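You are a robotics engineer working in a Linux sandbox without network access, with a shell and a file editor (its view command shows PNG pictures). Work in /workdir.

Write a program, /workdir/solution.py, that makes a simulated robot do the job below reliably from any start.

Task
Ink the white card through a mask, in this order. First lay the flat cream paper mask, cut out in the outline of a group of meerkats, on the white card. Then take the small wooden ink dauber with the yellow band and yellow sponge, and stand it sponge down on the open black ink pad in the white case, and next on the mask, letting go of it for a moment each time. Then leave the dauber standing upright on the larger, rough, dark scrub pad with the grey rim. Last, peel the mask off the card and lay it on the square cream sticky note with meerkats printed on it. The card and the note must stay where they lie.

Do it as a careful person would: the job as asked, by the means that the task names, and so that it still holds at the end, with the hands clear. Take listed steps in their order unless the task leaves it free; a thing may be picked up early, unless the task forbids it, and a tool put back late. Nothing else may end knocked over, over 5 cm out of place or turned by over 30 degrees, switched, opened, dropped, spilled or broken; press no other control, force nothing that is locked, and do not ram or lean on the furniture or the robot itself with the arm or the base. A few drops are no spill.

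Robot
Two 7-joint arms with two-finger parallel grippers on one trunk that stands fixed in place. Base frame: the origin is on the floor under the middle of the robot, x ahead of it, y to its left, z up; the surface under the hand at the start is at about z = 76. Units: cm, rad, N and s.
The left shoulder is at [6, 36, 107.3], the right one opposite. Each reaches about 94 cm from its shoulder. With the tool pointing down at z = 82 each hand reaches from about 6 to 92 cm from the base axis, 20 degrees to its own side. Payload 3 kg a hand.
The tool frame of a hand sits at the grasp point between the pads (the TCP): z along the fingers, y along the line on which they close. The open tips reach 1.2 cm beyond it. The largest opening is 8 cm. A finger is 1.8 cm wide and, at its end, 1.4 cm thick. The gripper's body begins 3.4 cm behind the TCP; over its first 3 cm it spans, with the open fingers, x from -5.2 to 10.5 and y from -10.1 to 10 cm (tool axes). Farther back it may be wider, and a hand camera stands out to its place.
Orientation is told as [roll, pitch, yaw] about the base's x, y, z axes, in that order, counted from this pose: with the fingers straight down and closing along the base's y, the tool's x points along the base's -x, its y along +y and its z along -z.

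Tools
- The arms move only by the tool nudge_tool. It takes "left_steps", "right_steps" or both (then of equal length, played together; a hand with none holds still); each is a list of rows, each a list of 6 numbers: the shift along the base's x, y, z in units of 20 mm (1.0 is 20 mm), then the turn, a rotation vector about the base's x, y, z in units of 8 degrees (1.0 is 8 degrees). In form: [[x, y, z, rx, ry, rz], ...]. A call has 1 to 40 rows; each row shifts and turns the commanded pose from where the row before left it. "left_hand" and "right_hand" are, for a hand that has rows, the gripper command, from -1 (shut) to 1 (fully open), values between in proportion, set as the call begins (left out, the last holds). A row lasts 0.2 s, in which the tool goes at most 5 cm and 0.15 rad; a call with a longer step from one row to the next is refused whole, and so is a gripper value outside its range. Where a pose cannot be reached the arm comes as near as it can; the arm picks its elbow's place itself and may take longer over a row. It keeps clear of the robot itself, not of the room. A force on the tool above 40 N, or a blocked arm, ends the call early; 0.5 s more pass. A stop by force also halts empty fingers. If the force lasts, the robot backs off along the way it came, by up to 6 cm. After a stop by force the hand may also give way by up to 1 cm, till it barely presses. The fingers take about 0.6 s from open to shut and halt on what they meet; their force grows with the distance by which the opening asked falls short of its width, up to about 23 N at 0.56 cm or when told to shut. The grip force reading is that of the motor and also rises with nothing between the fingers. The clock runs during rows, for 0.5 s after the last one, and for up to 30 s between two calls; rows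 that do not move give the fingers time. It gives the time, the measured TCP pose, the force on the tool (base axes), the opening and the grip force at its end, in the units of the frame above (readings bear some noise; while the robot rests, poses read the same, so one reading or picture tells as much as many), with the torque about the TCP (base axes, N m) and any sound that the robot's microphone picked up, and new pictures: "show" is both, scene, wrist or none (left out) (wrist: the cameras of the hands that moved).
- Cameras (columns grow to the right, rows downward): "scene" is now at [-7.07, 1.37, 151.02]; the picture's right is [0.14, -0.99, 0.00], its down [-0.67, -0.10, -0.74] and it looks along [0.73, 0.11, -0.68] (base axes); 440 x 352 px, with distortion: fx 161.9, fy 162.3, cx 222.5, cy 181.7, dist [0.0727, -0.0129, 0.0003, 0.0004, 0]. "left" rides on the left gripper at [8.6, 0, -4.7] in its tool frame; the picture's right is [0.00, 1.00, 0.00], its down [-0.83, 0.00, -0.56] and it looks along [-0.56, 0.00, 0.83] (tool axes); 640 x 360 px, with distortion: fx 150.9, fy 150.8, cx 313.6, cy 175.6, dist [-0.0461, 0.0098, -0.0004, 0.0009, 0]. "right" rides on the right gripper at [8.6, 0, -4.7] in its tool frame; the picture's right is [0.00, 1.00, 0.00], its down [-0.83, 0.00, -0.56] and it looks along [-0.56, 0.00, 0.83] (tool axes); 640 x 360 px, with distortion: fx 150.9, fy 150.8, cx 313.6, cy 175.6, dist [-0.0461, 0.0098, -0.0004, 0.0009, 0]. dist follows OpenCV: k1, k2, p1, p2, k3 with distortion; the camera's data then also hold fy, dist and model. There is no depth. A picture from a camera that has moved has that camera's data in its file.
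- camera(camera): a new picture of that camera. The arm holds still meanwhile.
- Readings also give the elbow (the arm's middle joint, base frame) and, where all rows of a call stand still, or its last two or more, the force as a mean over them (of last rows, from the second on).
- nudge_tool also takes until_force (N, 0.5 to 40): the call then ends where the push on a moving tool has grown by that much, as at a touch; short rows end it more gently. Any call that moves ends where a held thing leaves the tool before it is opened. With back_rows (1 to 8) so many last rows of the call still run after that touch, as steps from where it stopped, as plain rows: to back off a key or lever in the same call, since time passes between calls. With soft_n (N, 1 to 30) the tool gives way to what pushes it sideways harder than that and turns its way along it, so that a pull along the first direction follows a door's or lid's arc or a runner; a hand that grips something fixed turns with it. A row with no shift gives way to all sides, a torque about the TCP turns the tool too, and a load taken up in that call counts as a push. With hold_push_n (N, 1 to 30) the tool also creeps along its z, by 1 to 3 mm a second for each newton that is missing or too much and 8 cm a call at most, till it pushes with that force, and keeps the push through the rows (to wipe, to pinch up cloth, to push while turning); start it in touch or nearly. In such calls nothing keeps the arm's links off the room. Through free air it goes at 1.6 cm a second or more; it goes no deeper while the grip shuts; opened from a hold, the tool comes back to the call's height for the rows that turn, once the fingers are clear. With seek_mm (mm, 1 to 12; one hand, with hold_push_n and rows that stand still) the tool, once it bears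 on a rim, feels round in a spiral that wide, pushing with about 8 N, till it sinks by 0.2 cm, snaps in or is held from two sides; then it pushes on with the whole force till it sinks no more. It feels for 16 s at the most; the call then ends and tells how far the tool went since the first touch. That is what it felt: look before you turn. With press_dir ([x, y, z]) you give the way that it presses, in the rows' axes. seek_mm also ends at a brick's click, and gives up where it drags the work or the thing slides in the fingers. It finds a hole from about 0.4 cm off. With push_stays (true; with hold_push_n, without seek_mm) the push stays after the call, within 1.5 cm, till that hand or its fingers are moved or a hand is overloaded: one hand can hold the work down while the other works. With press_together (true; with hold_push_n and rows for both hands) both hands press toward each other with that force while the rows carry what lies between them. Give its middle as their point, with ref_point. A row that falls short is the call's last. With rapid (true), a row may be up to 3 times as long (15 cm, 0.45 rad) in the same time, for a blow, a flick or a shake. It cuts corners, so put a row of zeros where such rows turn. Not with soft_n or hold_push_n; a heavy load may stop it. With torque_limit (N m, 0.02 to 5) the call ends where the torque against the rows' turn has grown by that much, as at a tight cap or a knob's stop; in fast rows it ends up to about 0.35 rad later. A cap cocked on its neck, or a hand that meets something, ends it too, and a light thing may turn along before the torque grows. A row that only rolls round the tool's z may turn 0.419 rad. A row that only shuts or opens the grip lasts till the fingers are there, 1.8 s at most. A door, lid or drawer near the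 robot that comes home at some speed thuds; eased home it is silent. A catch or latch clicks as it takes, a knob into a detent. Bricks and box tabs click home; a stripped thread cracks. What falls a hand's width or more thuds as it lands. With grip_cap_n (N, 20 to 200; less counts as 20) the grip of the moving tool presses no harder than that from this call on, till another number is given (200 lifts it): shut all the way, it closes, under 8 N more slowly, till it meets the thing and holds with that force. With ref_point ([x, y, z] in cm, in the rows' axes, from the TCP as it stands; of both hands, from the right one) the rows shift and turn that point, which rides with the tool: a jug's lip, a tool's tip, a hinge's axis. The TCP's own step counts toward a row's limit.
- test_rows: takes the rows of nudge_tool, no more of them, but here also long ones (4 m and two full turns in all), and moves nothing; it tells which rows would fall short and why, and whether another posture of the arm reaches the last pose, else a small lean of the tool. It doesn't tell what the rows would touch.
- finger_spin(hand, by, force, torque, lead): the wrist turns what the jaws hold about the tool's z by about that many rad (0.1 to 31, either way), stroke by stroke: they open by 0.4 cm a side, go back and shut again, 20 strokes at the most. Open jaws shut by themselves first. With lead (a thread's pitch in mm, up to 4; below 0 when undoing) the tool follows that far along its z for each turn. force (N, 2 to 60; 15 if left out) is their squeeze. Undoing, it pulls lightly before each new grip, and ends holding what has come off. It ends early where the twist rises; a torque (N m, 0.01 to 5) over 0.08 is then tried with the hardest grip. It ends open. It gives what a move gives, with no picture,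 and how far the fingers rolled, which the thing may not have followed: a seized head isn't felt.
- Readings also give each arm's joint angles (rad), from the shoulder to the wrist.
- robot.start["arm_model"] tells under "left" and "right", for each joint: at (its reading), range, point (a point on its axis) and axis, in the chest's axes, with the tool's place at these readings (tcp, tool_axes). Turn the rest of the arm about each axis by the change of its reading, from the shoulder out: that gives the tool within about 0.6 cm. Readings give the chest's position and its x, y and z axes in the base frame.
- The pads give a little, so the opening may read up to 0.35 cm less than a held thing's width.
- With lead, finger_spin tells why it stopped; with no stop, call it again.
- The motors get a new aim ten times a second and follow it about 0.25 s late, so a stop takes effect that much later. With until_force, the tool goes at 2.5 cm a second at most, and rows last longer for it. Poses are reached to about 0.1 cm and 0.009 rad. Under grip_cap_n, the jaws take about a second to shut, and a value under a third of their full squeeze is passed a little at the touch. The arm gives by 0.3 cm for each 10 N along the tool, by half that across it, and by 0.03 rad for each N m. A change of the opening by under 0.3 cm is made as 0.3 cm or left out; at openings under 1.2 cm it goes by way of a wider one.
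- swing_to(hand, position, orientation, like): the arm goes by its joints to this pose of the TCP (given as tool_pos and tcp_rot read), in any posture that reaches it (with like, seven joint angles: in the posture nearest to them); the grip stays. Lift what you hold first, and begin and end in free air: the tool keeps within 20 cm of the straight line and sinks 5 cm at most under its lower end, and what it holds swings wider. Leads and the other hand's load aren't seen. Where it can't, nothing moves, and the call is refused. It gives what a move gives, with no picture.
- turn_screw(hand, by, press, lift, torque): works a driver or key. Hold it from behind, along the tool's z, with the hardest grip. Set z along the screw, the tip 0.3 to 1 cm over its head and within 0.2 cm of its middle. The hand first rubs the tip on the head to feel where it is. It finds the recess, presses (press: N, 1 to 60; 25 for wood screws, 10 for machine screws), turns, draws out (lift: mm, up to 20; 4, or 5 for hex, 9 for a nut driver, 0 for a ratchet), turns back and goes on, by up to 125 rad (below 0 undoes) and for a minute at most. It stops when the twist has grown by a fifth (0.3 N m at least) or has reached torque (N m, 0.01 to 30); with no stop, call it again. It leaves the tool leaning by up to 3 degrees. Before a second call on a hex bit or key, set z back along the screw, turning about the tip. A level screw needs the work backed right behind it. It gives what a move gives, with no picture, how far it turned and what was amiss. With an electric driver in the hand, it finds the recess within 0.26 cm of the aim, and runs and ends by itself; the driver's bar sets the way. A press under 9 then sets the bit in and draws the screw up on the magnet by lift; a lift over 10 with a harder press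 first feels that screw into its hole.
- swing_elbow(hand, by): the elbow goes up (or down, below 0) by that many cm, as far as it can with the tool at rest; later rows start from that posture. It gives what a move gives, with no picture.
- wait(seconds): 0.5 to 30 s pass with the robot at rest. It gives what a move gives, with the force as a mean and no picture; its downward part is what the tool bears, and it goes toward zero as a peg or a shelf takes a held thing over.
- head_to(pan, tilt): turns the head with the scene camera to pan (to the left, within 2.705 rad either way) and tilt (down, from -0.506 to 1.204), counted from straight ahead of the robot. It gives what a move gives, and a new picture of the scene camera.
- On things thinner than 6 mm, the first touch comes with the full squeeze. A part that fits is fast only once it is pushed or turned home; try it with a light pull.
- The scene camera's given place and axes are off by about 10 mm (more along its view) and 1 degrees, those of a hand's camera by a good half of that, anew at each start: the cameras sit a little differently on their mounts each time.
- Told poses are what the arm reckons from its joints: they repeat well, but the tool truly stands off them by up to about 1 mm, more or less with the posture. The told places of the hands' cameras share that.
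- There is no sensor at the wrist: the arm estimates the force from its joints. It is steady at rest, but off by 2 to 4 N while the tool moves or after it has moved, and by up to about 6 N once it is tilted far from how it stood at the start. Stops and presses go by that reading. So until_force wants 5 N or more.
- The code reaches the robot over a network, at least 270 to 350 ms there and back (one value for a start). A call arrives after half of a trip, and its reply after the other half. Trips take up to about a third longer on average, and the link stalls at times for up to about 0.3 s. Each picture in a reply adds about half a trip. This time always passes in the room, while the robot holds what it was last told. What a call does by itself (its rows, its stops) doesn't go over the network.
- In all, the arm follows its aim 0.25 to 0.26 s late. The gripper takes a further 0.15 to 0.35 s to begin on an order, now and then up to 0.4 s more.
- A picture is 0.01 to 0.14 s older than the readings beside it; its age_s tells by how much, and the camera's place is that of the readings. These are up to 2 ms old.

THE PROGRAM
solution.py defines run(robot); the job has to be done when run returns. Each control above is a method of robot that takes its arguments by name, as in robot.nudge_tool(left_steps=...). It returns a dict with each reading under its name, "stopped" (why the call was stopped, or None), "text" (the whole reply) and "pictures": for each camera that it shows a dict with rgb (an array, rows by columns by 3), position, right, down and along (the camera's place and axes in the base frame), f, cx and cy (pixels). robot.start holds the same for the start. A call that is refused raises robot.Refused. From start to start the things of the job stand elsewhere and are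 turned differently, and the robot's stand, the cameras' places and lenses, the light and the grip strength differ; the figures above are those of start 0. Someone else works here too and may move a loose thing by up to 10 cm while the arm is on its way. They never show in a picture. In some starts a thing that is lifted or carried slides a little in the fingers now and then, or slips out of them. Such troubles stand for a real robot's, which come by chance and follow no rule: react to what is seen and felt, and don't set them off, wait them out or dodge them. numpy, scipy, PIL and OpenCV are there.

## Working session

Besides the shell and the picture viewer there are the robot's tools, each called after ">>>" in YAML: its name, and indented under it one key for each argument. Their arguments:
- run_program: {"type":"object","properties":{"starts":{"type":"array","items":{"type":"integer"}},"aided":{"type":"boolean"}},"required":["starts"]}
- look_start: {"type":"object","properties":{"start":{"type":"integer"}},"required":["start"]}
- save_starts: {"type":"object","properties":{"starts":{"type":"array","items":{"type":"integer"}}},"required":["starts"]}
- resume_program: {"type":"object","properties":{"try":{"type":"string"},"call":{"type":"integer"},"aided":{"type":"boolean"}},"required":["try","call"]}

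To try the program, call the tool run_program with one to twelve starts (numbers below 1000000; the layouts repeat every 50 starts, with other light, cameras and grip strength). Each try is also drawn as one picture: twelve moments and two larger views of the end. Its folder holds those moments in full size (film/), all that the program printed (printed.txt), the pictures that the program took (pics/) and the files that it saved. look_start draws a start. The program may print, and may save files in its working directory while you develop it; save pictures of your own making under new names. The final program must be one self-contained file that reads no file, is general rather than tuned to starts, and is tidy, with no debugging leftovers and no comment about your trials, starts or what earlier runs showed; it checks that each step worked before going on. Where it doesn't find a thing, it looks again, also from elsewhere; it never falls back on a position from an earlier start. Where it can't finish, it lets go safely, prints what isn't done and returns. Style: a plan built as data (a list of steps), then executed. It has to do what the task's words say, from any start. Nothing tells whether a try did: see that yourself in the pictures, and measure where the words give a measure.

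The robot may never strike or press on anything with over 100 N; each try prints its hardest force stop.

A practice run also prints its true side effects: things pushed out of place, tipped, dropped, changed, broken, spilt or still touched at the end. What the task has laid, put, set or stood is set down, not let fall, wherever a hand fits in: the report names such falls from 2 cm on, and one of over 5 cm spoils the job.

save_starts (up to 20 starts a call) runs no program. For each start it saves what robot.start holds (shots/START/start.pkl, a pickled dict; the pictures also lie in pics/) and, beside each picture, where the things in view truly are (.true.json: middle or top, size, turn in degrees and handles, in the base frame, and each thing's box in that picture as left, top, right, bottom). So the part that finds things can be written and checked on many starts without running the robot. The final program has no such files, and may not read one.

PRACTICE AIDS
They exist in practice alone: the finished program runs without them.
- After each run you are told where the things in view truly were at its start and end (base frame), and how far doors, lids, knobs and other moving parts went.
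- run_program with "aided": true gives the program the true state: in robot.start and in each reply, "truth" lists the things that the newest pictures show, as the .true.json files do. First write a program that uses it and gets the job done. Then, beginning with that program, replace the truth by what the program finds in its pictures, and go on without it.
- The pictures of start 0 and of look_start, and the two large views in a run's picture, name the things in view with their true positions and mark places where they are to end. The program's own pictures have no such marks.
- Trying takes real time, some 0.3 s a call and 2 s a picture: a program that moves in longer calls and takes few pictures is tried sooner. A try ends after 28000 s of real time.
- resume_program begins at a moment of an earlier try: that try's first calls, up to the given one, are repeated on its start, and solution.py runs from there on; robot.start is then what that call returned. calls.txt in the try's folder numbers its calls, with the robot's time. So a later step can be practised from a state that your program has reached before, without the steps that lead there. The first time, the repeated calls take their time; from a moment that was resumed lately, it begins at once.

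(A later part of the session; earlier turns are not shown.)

>>> run_program:
  starts: [95,126,131,133]
  aided: true

```text
start 95: the program ran to its end; ended at 920 s after 424 calls; force stops 1, the hardest at 40 N; side effects: none; picture: runs/113_start95/film.png
truly, at the start (base frame, cm): flat meerkat mask middle [46.4, -5.0, 76.0], its own corners [[45.0, -1.6, 76.0], [45.0, -8.4, 76.0], [48.9, -6.2, 76.0], [49.1, -5.1, 76.0]], 100% lying open; white stamped card middle [60.9, 0.5, 76.3], its own corners [[55.8, 6.9, 76.3], [55.8, -5.8, 76.3], [66.0, -5.8, 76.3], [66.0, 6.9, 76.3]], 100% lying open; yellow ink dauber middle [35.0, -30.1, 78.5], turned 151.0 degrees; black ink pad middle [74.3, -21.2, 77.7], turned -84.0 degrees; stamp scrub pad middle [45.0, 39.1, 76.7], turned 141.0 degrees; stamped sticky note middle [58.8, -14.3, 76.5], its own corners [[55.0, -10.5, 76.3], [55.0, -18.1, 76.3], [62.6, -18.1, 76.8], [62.5, -10.5, 76.8]], 100% lying open; ink pad lid middle [74.3, -21.2, 76.7], turned -84.0 degrees; lid of the red ink pad middle [69.7, -50.0, 77.7], turned to -0.0 degrees (shut 0.0, open 170.0); meerkat stamp middle [74.1, 4.4, 78.3], turned -87.0 degrees; red ink pad middle [70.0, -50.0, 76.7], turned -90.0 degrees; cream card middle [56.5, -51.0, 76.0], its own corners [[52.5, -46.0, 76.0], [53.1, -56.4, 76.0], [60.5, -56.1, 76.0], [59.9, -45.6, 76.0]], 100% lying open; blue cap middle [76.0, 38.0, 77.6], turned -90.0 degrees; large acrylic block middle [74.8, 3.9, 77.1], turned -86.0 degrees; blue ink cube middle [76.0, 38.0, 76.8], turned -90.0 degrees; grid paper pad middle [66.7, -7.1, 76.1], turned -90.0 degrees; red cap middle [74.0, 45.0, 77.6], turned -90.0 degrees
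truly, at the end (base frame, cm): flat meerkat mask middle [46.4, -5.0, 76.0], its own corners [[45.0, -1.6, 76.0], [45.0, -8.4, 76.0], [48.9, -6.2, 76.0], [49.1, -5.1, 76.0]], 100% lying open; white stamped card middle [60.9, 0.5, 76.3], its own corners [[55.8, 6.9, 76.3], [55.8, -5.8, 76.3], [66.0, -5.8, 76.3], [66.0, 6.9, 76.3]], 100% lying open; yellow ink dauber middle [44.1, -39.7, 78.5], turned 129.0 degrees; black ink pad middle [74.3, -21.2, 77.7], turned -84.0 degrees; stamp scrub pad middle [45.0, 39.1, 76.7], turned 141.0 degrees; stamped sticky note middle [58.8, -14.3, 76.5], its own corners [[55.0, -10.5, 76.3], [55.0, -18.1, 76.3], [62.6, -18.1, 76.8], [62.5, -10.5, 76.8]], 100% lying open; cream card middle [56.5, -51.0, 76.0], its own corners [[52.5, -46.0, 76.0], [53.1, -56.4, 76.0], [60.5, -56.1, 76.0], [59.9, -45.6, 76.0]], 100% lying open; disc magnet middle [56.3, 58.6, 77.4], turned -90.0 degrees; disc magnet middle [59.0, 58.6, 77.4], turned -90.0 degrees; lid of the red ink pad middle [69.7, -50.0, 77.7], turned to -0.0 degrees (shut 0.0, open 170.0); red ink pad middle [70.0, -50.0, 76.7], turned -90.0 degrees; blue card middle [56.0, -65.0, 76.0], its own corners [[52.7, -59.5, 76.0], [51.9, -70.0, 76.0], [59.3, -70.5, 76.0], [60.0, -60.0, 76.0]], 100% lying open; red cap middle [74.0, 45.0, 77.6], turned -90.0 degrees; red ink cube middle [74.0, 45.0, 76.8], turned -90.0 degrees; blue cap middle [76.0, 38.0, 77.6], turned -90.0 degrees; blue ink cube middle [76.0, 38.0, 76.8], turned -90.0 degrees
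truly, parts that move: lid of the red ink pad turns from 0 (shut) to 170 (open) degrees: -0 at the start, -0 to -0 on the way, -0 at the end; lid of the blue ink pad turns from 0 (shut) to 170 (open) degrees: -0 at the start, -0 to -0 on the way, -0 at the end
go: the dauber slipped out of the fingers
go: the dauber slipped out of the fingers
go: the dauber slipped out of the fingers

start 126: the program ran to its end; ended at 731 s after 342 calls; force stops 0; side effects: none; picture: runs/113_start126/film.png
truly, at the start (base frame, cm): flat meerkat mask middle [41.4, -5.0, 76.0], its own corners [[40.0, -1.6, 76.0], [40.0, -8.4, 76.0], [43.9, -6.2, 76.0], [44.1, -5.1, 76.0]], 100% lying open; white stamped card middle [55.9, 0.5, 76.3], its own corners [[50.8, 6.9, 76.3], [50.8, -5.8, 76.3], [61.0, -5.8, 76.3], [61.0, 6.9, 76.3]], 100% lying open; yellow ink dauber middle [34.8, -32.3, 78.5], turned 0.0 degrees; black ink pad middle [69.3, -21.2, 77.7], turned -84.0 degrees; stamp scrub pad middle [33.1, 30.9, 76.7], turned 5.0 degrees; stamped sticky note middle [53.8, -14.3, 76.5], its own corners [[50.0, -10.5, 76.3], [50.0, -18.1, 76.3], [57.6, -18.1, 76.8], [57.5, -10.5, 76.8]], 100% lying open; meerkat stamp middle [69.1, 4.4, 78.3], turned -87.0 degrees; large acrylic block middle [69.8, 3.9, 77.1], turned -86.0 degrees; ink pad lid middle [69.3, -21.2, 76.7], turned -84.0 degrees; grid paper pad middle [61.7, -7.1, 76.1], turned -90.0 degrees; blue cap middle [71.0, 38.0, 77.6], turned -90.0 degrees; blue ink cube middle [71.0, 38.0, 76.8], turned -90.0 degrees; lid of the red ink pad middle [64.7, -50.0, 77.7], turned to -0.0 degrees (shut 0.0, open 170.0); cream card middle [51.5, -51.0, 76.0], its own corners [[47.5, -46.0, 76.0], [48.1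, -56.4, 76.0], [55.5, -56.1, 76.0], [54.9, -45.6, 76.0]], 100% lying open; red ink pad middle [65.0, -50.0, 76.7], turned -90.0 degrees; small acrylic block middle [87.0, 15.0, 76.8], turned -95.0 degrees
truly, at the end (base frame, cm): flat meerkat mask middle [41.4, -5.0, 76.0], its own corners [[40.0, -1.6, 76.0], [40.0, -8.4, 76.0], [43.9, -6.2, 76.0], [44.1, -5.1, 76.0]], 100% lying open; white stamped card middle [55.9, 0.5, 76.3], its own corners [[50.8, 6.9, 76.3], [50.8, -5.8, 76.3], [61.0, -5.8, 76.3], [61.0, 6.9, 76.3]], 100% lying open; yellow ink dauber middle [50.0, -33.3, 78.5], turned 81.0 degrees; black ink pad middle [69.3, -21.2, 77.7], turned -84.0 degrees; stamp scrub pad middle [33.1, 30.9, 76.7], turned 5.0 degrees; stamped sticky note middle [53.8, -14.3, 76.5], its own corners [[50.0, -10.5, 76.3], [50.0, -18.1, 76.3], [57.6, -18.1, 76.8], [57.5, -10.5, 76.8]], 100% lying open; cream card middle [51.5, -51.0, 76.0], its own corners [[47.5, -46.0, 76.0], [48.1, -56.4, 76.0], [55.5, -56.1, 76.0], [54.9, -45.6, 76.0]], 100% lying open; disc magnet middle [51.3, 58.6, 77.4], turned -90.0 degrees; disc magnet middle [54.0, 58.6, 77.4], turned -90.0 degrees; lid of the red ink pad middle [64.7, -50.0, 77.7], turned to -0.0 degrees (shut 0.0, open 170.0); red ink pad middle [65.0, -50.0, 76.7], turned -90.0 degrees; red cap middle [69.0, 45.0, 77.6], turned -90.0 degrees; red ink cube middle [69.0, 45.0, 76.8], turned -90.0 degrees; blue cap middle [71.0, 38.0, 77.6], turned -90.0 degrees; blue ink cube middle [71.0, 38.0, 76.8], turned -90.0 degrees; blue card middle [51.0, -65.0, 76.0], its own corners [[47.7, -59.5, 76.0], [46.9, -70.0, 76.0], [54.3, -70.5, 76.0], [55.0, -60.0, 76.0]], 100% lying open
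truly, parts that move: lid of the red ink pad turns from 0 (shut) to 170 (open) degrees: -0 at the start, -0 to -0 on the way, -0 at the end; lid of the blue ink pad turns from 0 (shut) to 170 (open) degrees: -0 at the start, -0 to -0 on the way, -0 at the end

start 131: the program ran to its end; ended at 632 s after 270 calls; force stops 0; side effects: yellow dauber tipped; picture: runs/113_start131/film.png
truly, at the start (base frame, cm): flat meerkat mask middle [41.4, 5.0, 76.0], its own corners [[40.0, 8.4, 76.0], [40.0, 1.6, 76.0], [43.9, 3.8, 76.0], [44.1, 4.9, 76.0]], 100% lying open; white stamped card middle [55.9, 10.5, 76.3], its own corners [[50.8, 16.9, 76.3], [50.8, 4.2, 76.3], [61.0, 4.2, 76.3], [61.0, 16.9, 76.3]], 100% lying open; yellow ink dauber middle [32.7, -3.3, 78.5], turned -128.0 degrees; black ink pad middle [69.3, -11.2, 77.7], turned -84.0 degrees; stamp scrub pad middle [30.1, 20.6, 76.7], turned -82.0 degrees; stamped sticky note middle [53.8, -4.3, 76.5], its own corners [[50.0, -0.5, 76.3], [50.0, -8.1, 76.3], [57.6, -8.1, 76.8], [57.5, -0.5, 76.8]], 100% lying open; meerkat stamp middle [69.1, 14.4, 78.3], turned -87.0 degrees; large acrylic block middle [69.8, 13.9, 77.1], turned -86.0 degrees; grid paper pad middle [61.7, 2.9, 76.1], turned -90.0 degrees; ink pad lid middle [69.3, -11.2, 76.7], turned -84.0 degrees; blue cap middle [71.0, 48.0, 77.6], turned -90.0 degrees; lid of the red ink pad middle [64.7, -40.0, 77.7], turned to -0.0 degrees (shut 0.0, open 170.0); blue ink cube middle [71.0, 48.0, 76.8], turned -90.0 degrees; red ink pad middle [65.0, -40.0, 76.7], turned -90.0 degrees; small acrylic block middle [87.0, 25.0, 76.8], turned -95.0 degrees; cream card middle [51.5, -41.0, 76.0], its own corners [[47.5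, -36.0, 76.0], [48.1, -46.4, 76.0], [55.5, -46.1, 76.0], [54.9, -35.6, 76.0]], 100% lying open
truly, at the end (base frame, cm): flat meerkat mask middle [41.4, 5.0, 76.0], its own corners [[40.0, 8.4, 76.0], [40.0, 1.6, 76.0], [43.9, 3.8, 76.0], [44.1, 4.9, 76.0]], 100% lying open; white stamped card middle [55.9, 10.5, 76.3], its own corners [[50.8, 16.9, 76.3], [50.8, 4.2, 76.3], [61.0, 4.2, 76.3], [61.0, 16.9, 76.3]], 100% lying open; yellow ink dauber middle [40.1, -14.0, 77.0], turned 71.0 degrees; black ink pad middle [69.3, -11.2, 77.7], turned -84.0 degrees; stamp scrub pad middle [30.1, 20.6, 76.7], turned -82.0 degrees; stamped sticky note middle [53.8, -4.3, 76.5], its own corners [[50.0, -0.5, 76.3], [50.0, -8.1, 76.3], [57.6, -8.1, 76.8], [57.5, -0.5, 76.8]], 100% lying open; cream card middle [51.5, -41.0, 76.0], its own corners [[47.5, -36.0, 76.0], [48.1, -46.4, 76.0], [55.5, -46.1, 76.0], [54.9, -35.6, 76.0]], 100% lying open; blue card middle [51.0, -55.0, 76.0], its own corners [[47.7, -49.5, 76.0], [46.9, -60.0, 76.0], [54.3, -60.5, 76.0], [55.0, -50.0, 76.0]], 100% lying open; lid of the red ink pad middle [64.7, -40.0, 77.7], turned to -0.0 degrees (shut 0.0, open 170.0); red ink pad middle [65.0, -40.0, 76.7], turned -90.0 degrees; lid of the blue ink pad middle [64.7, -55.0, 77.7], turned to -0.0 degrees (shut 0.0, open 170.0); blue ink pad middle [65.0, -55.0, 76.7], turned -90.0 degrees; blue cap middle [71.0, 48.0, 77.6], turned -90.0 degrees; blue ink cube middle [71.0, 48.0, 76.8], turned -90.0 degrees; red cap middle [69.0, 55.0, 77.6], turned -90.0 degrees; disc magnet middle [51.3, 68.6, 77.4], turned -90.0 degrees
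truly, parts that move: lid of the red ink pad turns from 0 (shut) to 170 (open) degrees: -0 at the start, -0 to -0 on the way, -0 at the end; lid of the blue ink pad turns from 0 (shut) to 170 (open) degrees: -0 at the start, -0 to -0 on the way, -0 at the end
go: the right hand was stopped in row 1 (right hand): the held thing left the tool; the commanded pose is now the measured one
Not done: go

start 133: the program ran to its end; ended at 189 s after 82 calls; force stops 1, the hardest at 40 N; side effects: yellow dauber tipped; picture: runs/113_start133/film.png
truly, at the start (base frame, cm): flat meerkat mask middle [46.4, -15.0, 76.0], its own corners [[45.0, -11.6, 76.0], [45.0, -18.4, 76.0], [48.9, -16.2, 76.0], [49.1, -15.1, 76.0]], 100% lying open; white stamped card middle [60.9, -9.5, 76.3], its own corners [[55.8, -3.1, 76.3], [55.8, -15.8, 76.3], [66.0, -15.8, 76.3], [66.0, -3.1, 76.3]], 100% lying open; yellow ink dauber middle [41.0, -13.4, 78.5], turned -47.0 degrees; black ink pad middle [74.3, -31.2, 77.7], turned -84.0 degrees; stamp scrub pad middle [29.9, 23.4, 76.7], turned -11.0 degrees; stamped sticky note middle [58.8, -24.3, 76.5], its own corners [[55.0, -20.5, 76.3], [55.0, -28.1, 76.3], [62.6, -28.1, 76.8], [62.5, -20.5, 76.8]], 100% lying open; meerkat stamp middle [74.1, -5.6, 78.3], turned -87.0 degrees; blue cap middle [76.0, 28.0, 77.6], turned -90.0 degrees; large acrylic block middle [74.8, -6.1, 77.1], turned -86.0 degrees; blue ink cube middle [76.0, 28.0, 76.8], turned -90.0 degrees; red cap middle [74.0, 35.0, 77.6], turned -90.0 degrees; red ink cube middle [74.0, 35.0, 76.8], turned -90.0 degrees; grid paper pad middle [66.7, -17.1, 76.1], turned -90.0 degrees; small acrylic block middle [92.0, 5.0, 76.8], turned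 -95.0 degrees; ink pad lid middle [74.3, -31.2, 76.7], turned -84.0 degrees; cream card middle [56.5, -61.0, 76.0], its own corners [[52.5, -56.0, 76.0], [53.1, -66.4, 76.0], [60.5, -66.1, 76.0], [59.9, -55.6, 76.0]], 100% lying open
truly, at the end (base frame, cm): flat meerkat mask middle [46.4, -15.0, 76.0], its own corners [[45.0, -11.6, 76.0], [45.0, -18.4, 76.0], [48.9, -16.2, 76.0], [49.1, -15.1, 76.0]], 100% lying open; white stamped card middle [60.9, -9.5, 76.3], its own corners [[55.8, -3.1, 76.3], [55.8, -15.8, 76.3], [66.0, -15.8, 76.3], [66.0, -3.1, 76.3]], 100% lying open; yellow ink dauber middle [44.0, -32.3, 77.0], turned 3.0 degrees; black ink pad middle [74.3, -31.2, 77.7], turned -84.0 degrees; stamp scrub pad middle [29.9, 23.4, 76.7], turned -11.0 degrees; stamped sticky note middle [58.8, -24.3, 76.5], its own corners [[55.0, -20.5, 76.3], [55.0, -28.1, 76.3], [62.6, -28.1, 76.8], [62.5, -20.5, 76.8]], 100% lying open; disc magnet middle [56.3, 48.6, 77.4], turned -90.0 degrees; disc magnet middle [59.0, 48.6, 77.4], turned -90.0 degrees; cream card middle [56.5, -61.0, 76.0], its own corners [[52.5, -56.0, 76.0], [53.1, -66.4, 76.0], [60.5, -66.1, 76.0], [59.9, -55.6, 76.0]], 100% lying open; stamping press middle [65.5, 55.0, 77.3], turned -90.0 degrees; red cap middle [74.0, 35.0, 77.6], turned -90.0 degrees; red ink cube middle [74.0, 35.0, 76.8], turned -90.0 degrees; grid paper pad middle [66.7, -17.1, 76.1], turned -90.0 degrees; balloon stamp middle [76.2, 55.0, 87.3], turned -90.0 degrees; ink pad lid middle [74.3, -31.2, 76.7], turned -84.0 degrees; lid of the stamping press middle [76.9, 55.0, 87.6], turned to 112.0 degrees (shut 0.0, open 112.0)
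truly, parts that move: lid of the stamping press turns from 0 (shut) to 112 (open) degrees: 112 at the start, 112 to 112 on the way, 112 at the end; lid of the red ink pad turns from 0 (shut) to 170 (open) degrees: -0 at the start, -0 to -0 on the way, -0 at the end
go: the dauber slipped out of the fingers
go: the right hand was stopped in row 1 (right hand): the force on the tool passed its limit at 40 N (the readings are from after the stop); the commanded pose is now the measured one
Not done: go; go; go; go; go; go; go; go; go
```

```bash
cd /workdir; ls; ls src; grep -E "^@@|^!!" runs/113_*/log.txt | cut -c1-220 | head -120
```

```text
dev
layouts.txt
pics
runs
shots
solution.py
src
src_v1
src_v10
src_v2
src_v3
src_v4
src_v5
src_v6
src_v7
src_v8
src_v9
start0
tl.py
a_head.py
b_vision.py
c_hand.py
d_job.py
mk.sh
y_lay.py
y_lean.py
y_pin.py
y_pin2.py
y_pin3.py
y_probe.py
y_rim.py
y_short.py
y_tw.py
z_dev.py
runs/113_start126/log.txt:@@ lean -0.20 w 1.33 tilt 11 ok [-0.1,-0.2,0.0]
runs/113_start126/log.txt:@@ lean -0.20 w 1.32 tilt 11 ok [0.0,-0.1,0.0]
runs/113_start126/log.txt:@@ lean -0.20 w 1.41 tilt 12 ok [0.0,-0.1,0.0]
runs/113_start126/log.txt:@@ lean -0.20 SLIP w1.32
runs/113_start126/log.txt:@@ lean -0.20 w 1.34 tilt 11 ok [0.0,-0.1,0.0]
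runs/113_start126/log.txt:@@ lean -0.20 w 1.34 tilt 11 ok [0.0,0.1,0.0]
runs/113_start126/log.txt:@@ lean -0.30 w 1.39 tilt 17 ok [0.0,-0.0,0.0]
runs/113_start126/log.txt:@@ lean -0.30 SLIP w1.39
runs/113_start126/log.txt:@@ lean -0.70 w 1.69 tilt 40 ok [-0.1,-0.0,0.0]
runs/113_start126/log.txt:@@ lean -0.70 w 1.69 tilt 38 ok [-0.0,0.1,0.0]
runs/113_start131/log.txt:@@ lean -0.20 w 1.33 tilt 12 ok [0.0,0.0,0.0]
runs/113_start131/log.txt:@@ lean -0.20 w 1.37 tilt 10 ok [0.0,0.1,0.0]
runs/113_start131/log.txt:@@ lean -0.20 SLIP w1.33
runs/113_start131/log.txt:@@ lean -0.20 w 1.37 tilt 11 ok [-0.0,0.0,0.0]
runs/113_start131/log.txt:@@ lean -0.20 w 1.40 tilt 11 ok [0.0,0.0,0.0]
runs/113_start131/log.txt:@@ lean -0.20 w 1.33 tilt 11 ok [0.0,-0.1,0.0]
runs/113_start131/log.txt:@@ lean -0.30 w 1.37 tilt 17 ok [0.0,-0.0,0.0]
runs/113_start131/log.txt:@@ lean -0.30 w 1.30 tilt 9 ok [0.1,0.6,0.0]
runs/113_start131/log.txt:@@ lean -0.70 SLIP w1.73
runs/113_start131/log.txt:!! go: the right hand was stopped in row 1 (right hand): the held thing left the tool; the commanded pose is now the measured one
runs/113_start131/log.txt:!! Not done: go
runs/113_start133/log.txt:@@ lean -0.20 SLIP w1.39
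runs/113_start133/log.txt:!! go: the dauber slipped out of the fingers
runs/113_start133/log.txt:!! go: the right hand was stopped in row 1 (right hand): the force on the tool passed its limit at 40 N (the readings are from after the stop); the commanded pose is now the measured one
runs/113_start133/log.txt:!! Not done: go; go; go; go; go; go; go; go; go
runs/113_start95/log.txt:@@ lean -0.20 w 1.32 tilt 11 ok [-0.1,-0.1,0.0]
runs/113_start95/log.txt:@@ lean -0.20 SLIP w1.36
runs/113_start95/log.txt:@@ lean -0.20 w 1.32 tilt 12 ok [0.1,0.0,0.0]
runs/113_start95/log.txt:@@ lean -0.20 w 1.32 tilt 11 ok [0.1,0.0,0.0]
runs/113_start95/log.txt:@@ lean -0.20 SLIP w1.36
runs/113_start95/log.txt:!! go: the dauber slipped out of the fingers
runs/113_start95/log.txt:!! go: the dauber slipped out of the fingers
runs/113_start95/log.txt:!! go: the dauber slipped out of the fingers
runs/113_start95/log.txt:@@ lean -0.20 w 1.32 tilt 11 ok [0.1,-0.0,0.0]
runs/113_start95/log.txt:@@ lean -0.30 SLIP w1.36
runs/113_start95/log.txt:@@ lean -0.30 w 1.36 tilt 17 ok [0.0,-0.1,0.0]
runs/113_start95/log.txt:@@ lean -0.70 w 1.72 tilt 40 ok [-0.1,-0.0,0.0]
runs/113_start95/log.txt:@@ lean -0.70 w 1.76 tilt 41 ok [0.1,-0.1,0.0]
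```

```bash
cd /workdir/src; cat c_hand.py; cat mk.sh
```

```text
# ---------------------------------------------------------------- moving

def facing(yaw, lean=0.0):
    """The tool with its fingers down, turned by `yaw` and leaning over to its camera's side."""
    return turn(yaw) @ FINGERS_DOWN @ Rotation.from_euler("y", -lean).as_matrix()


class Hand:
    """One arm with its gripper and its camera."""

    def __init__(self, robot, side):
        self.robot, self.side, self.reply = robot, side, robot.start
        self.outward = 1 if side == "left" else -1
        self.yaw = -self.outward * math.pi / 2      # at work the camera looks in from outside
        self.mount = self.wood = self.load = None

    @property
    def at(self):
        return np.array(self.reply[self.side + "_tool_pos"], float)

    @property
    def tool(self):
        angles = self.reply[self.side + "_tcp_rot"]
        return Rotation.from_euler("xyz", angles).as_matrix() @ FINGERS_DOWN

    @property
    def opening(self):
        return float(self.reply[self.side + "_gripper_width"])

    def yaw_of(self, tool):
        """A tool's yaw, counted within the one full turn that the wrist allows."""
        return wrap(math.atan2(-tool[0, 1], tool[1, 1]), -self.outward * math.pi / 3)

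    def look(self):
        self.play([np.zeros(3)], show="wrist")
        picture = self.reply["pictures"][self.side]
        return View(picture, self.at, self.tool, self.opening, self.mount)

    def bearing(self, point):
        """A point's distance and direction from the shoulder's axis."""
        x, y = point[0] - 6.0, point[1] - 36.0 * self.outward
        return math.hypot(x, y), math.atan2(y, x)

    def within_reach(self, point, least=0.0):
        """The nearest point that is neither too far from the shoulder nor nearer than `least`."""
        distance, direction = self.bearing(point)
        return point + (np.clip(distance, least, REACH) - distance) * turn(direction)[:, 0]

    def may_lean(self, place):
        """Whether the hand can lean along a place's heading without its wrist flipping over."""
        distance, direction = self.bearing(place.at)
        return -math.cos(place.heading - direction) < (distance - 32) / 20

    def stance(self, point, lean=0.0):
        """The tool for work at a point; near the shoulder a lean puts the wrist beyond it."""
        if not lean:
            return facing(self.yaw)
        distance, direction = self.bearing(point)
        return facing(direction if distance < ROOMY else -self.yaw, lean)

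    def command(self, control, **options):
        """Call a control that moves this arm, and heed a slip or a stop that was not asked for."""
        try:
            self.reply = control(**options)
        except self.robot.Refused as refusal:
            raise Refusal(f"a move was refused: {refusal}") from refusal
        stop = self.reply["stopped"] or ""
        if self.load and "left the tool" in stop or self.load == DAUBER and self.opening < 0.8:
            thing, self.load = self.load, None
            raise Slip(thing, np.append(self.at[:2], TABLE))
        if stop and "until_force" not in options:
            raise Bump(f"the {self.side} hand was {stop}")

    def play(self, shifts, spin=(0, 0, 0), opening=None, **options):
        """Run one row for each shift, sharing out the rotation vector `spin` among them."""
        share = np.asarray(spin) / len(shifts) / math.radians(8)
        options[self.side + "_steps"] = [[*map(float, np.asarray(shift) / 2), *map(float, share)]
                                         for shift in shifts]
        if opening is not None:
            options[self.side + "_hand"] = opening / 4 - 1
        self.command(self.robot.nudge_tool, **options)

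    def is_at(self, point, tool, within):
        askew = Rotation.from_matrix(tool @ self.tool.T).magnitude()
        return np.linalg.norm(point - self.at) < within and askew < 0.1

    def move(self, to, tool=None, opening=None, pace=4.0, within=0.3):
        """Go straight to a pose, at most `pace` cm a row; tells whether the hand got there."""
        tool = self.tool if tool is None else tool
        for share in (1.0, 0.7, 0.7):
            shift = share * (to - self.at)
            spin = share * Rotation.from_matrix(tool @ self.tool.T).as_rotvec()
            rows = math.ceil(max(np.linalg.norm(shift) / pace, np.linalg.norm(spin) / 0.13, 2))
            rows = min(rows, 40)
            self.play([shift / rows] * rows, spin, opening)
            if self.is_at(to, tool, within):
                return True
        return False

    def rise(self, height):
        if self.at[2] < height - 0.3:
            self.move(np.append(self.at[:2], height), pace=1.5, within=1.0)

    def untwist(self):
        """Go back to the plain posture if work near the shoulder has twisted elbow or wrist."""
        joints = np.abs(self.reply[self.side + "_joint angles"])
        if joints[2] < 0.7 and joints[4] < 2.0:
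            return
        self.rise(CRUISE + (3 if self.load else 7))
        shoulder = -self.outward * self.bearing(self.at)[1]
        wrist = shoulder + self.outward * self.yaw_of(self.tool)
        with contextlib.suppress(Refusal):
            self.command(self.robot.swing_to, hand=self.side, position=self.at.tolist(),
                         orientation=self.reply[self.side + "_tcp_rot"],
                         like=[shoulder, 0.0, 0.0, 2.4, 0.0, 0.8, wrist])

    def travel(self, to, tool, opening=None):
        """Go to a pose over the top of everything on the table, turning only where the arm has
        room for it; tells whether the hand got there."""
        self.rise(CRUISE)
        over = np.append(to[:2], max(to[2], CRUISE))
        start, end = self.within_reach(self.at, ROOMY), self.within_reach(over, ROOMY)
        first, last = self.yaw_of(self.tool), self.yaw_of(tool)
        shares = np.linspace(0, 1, math.ceil(abs(last - first) / 2.0) + 1)[1:-1]
        turning = [(start + share * (end - start), facing(first + share * (last - first)))
                   for share in shares]
        for point, pose in [(start, self.tool), *turning, (end, tool), (over, tool)]:
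            if not self.is_at(point, pose, 1.0):
                self.move(point, pose, opening, 2.5 if self.load else 4.0, within=1.0)
            if point is start:
                self.untwist()
        return self.is_at(over, tool, 1.0) and (
            to[2] >= CRUISE or self.move(to, tool, opening, pace=1.5))

    def arrive(self, to, tool, opening=None):
        if not self.travel(to, tool, opening):
            raise Refusal(f"the {self.side} hand does not reach {np.round(to, 1)}")

    def grip(self, *openings, force=200):
        for opening in openings:
            self.play([np.zeros(3)] * 4, opening=opening, grip_cap_n=force)

    def clasp(self, opening):
        """Shut by way of an opening; should the fingers wedge, the arm gives way and they go on."""
        self.grip(opening)
        try:
            self.grip(0.0)
        except Bump:
            self.grip(0.0)

    def release(self, *openings):
        self.load = None
        self.grip(*openings)

    def touch(self, depth, ease=0.0, pace=TOUCH_PACE):
        """Sink by `pace` cm a row until something is felt, then ease off upward."""
        for rows in range(math.ceil(depth / pace), 0, -38):
            self.play([-pace * UP] * min(rows, 38) + [np.zeros(3)] * 2, until_force=5)
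            if self.reply["stopped"]:
                break
        else:
            raise Setback(f"the {self.side} hand felt nothing under it")
        if ease:
            self.play([ease / 2 * UP] * 2)

    def feel_toward(self, point):
        """Go down to a point, or as far as the way is free."""
        self.play([(point - self.at) / 10] * 10, until_force=8)
        if self.reply["stopped"]:
            self.play([0.1 * UP] * 2)

    def press(self, force, rows, stays=False):
        """For some rows, creep down to a push of this force and keep it up."""
        self.play([np.zeros(3)] * rows, hold_push_n=force, press_dir=[0, 0, -1], push_stays=stays)

    def look_from(self, point, yaw):
        self.travel(self.within_reach(np.array(point, float), CRAMPED), facing(yaw))
        return self.look()

    def park(self):
        self.travel(np.array([42, 38 * self.outward, 100]), facing(0))


#!/bin/bash
cd /workdir/src; cat a_head.py b_vision.py c_hand.py d_job.py "$@" > ../solution.py; python3 -c "import ast;ast.parse(open('/workdir/solution.py').read())"
```

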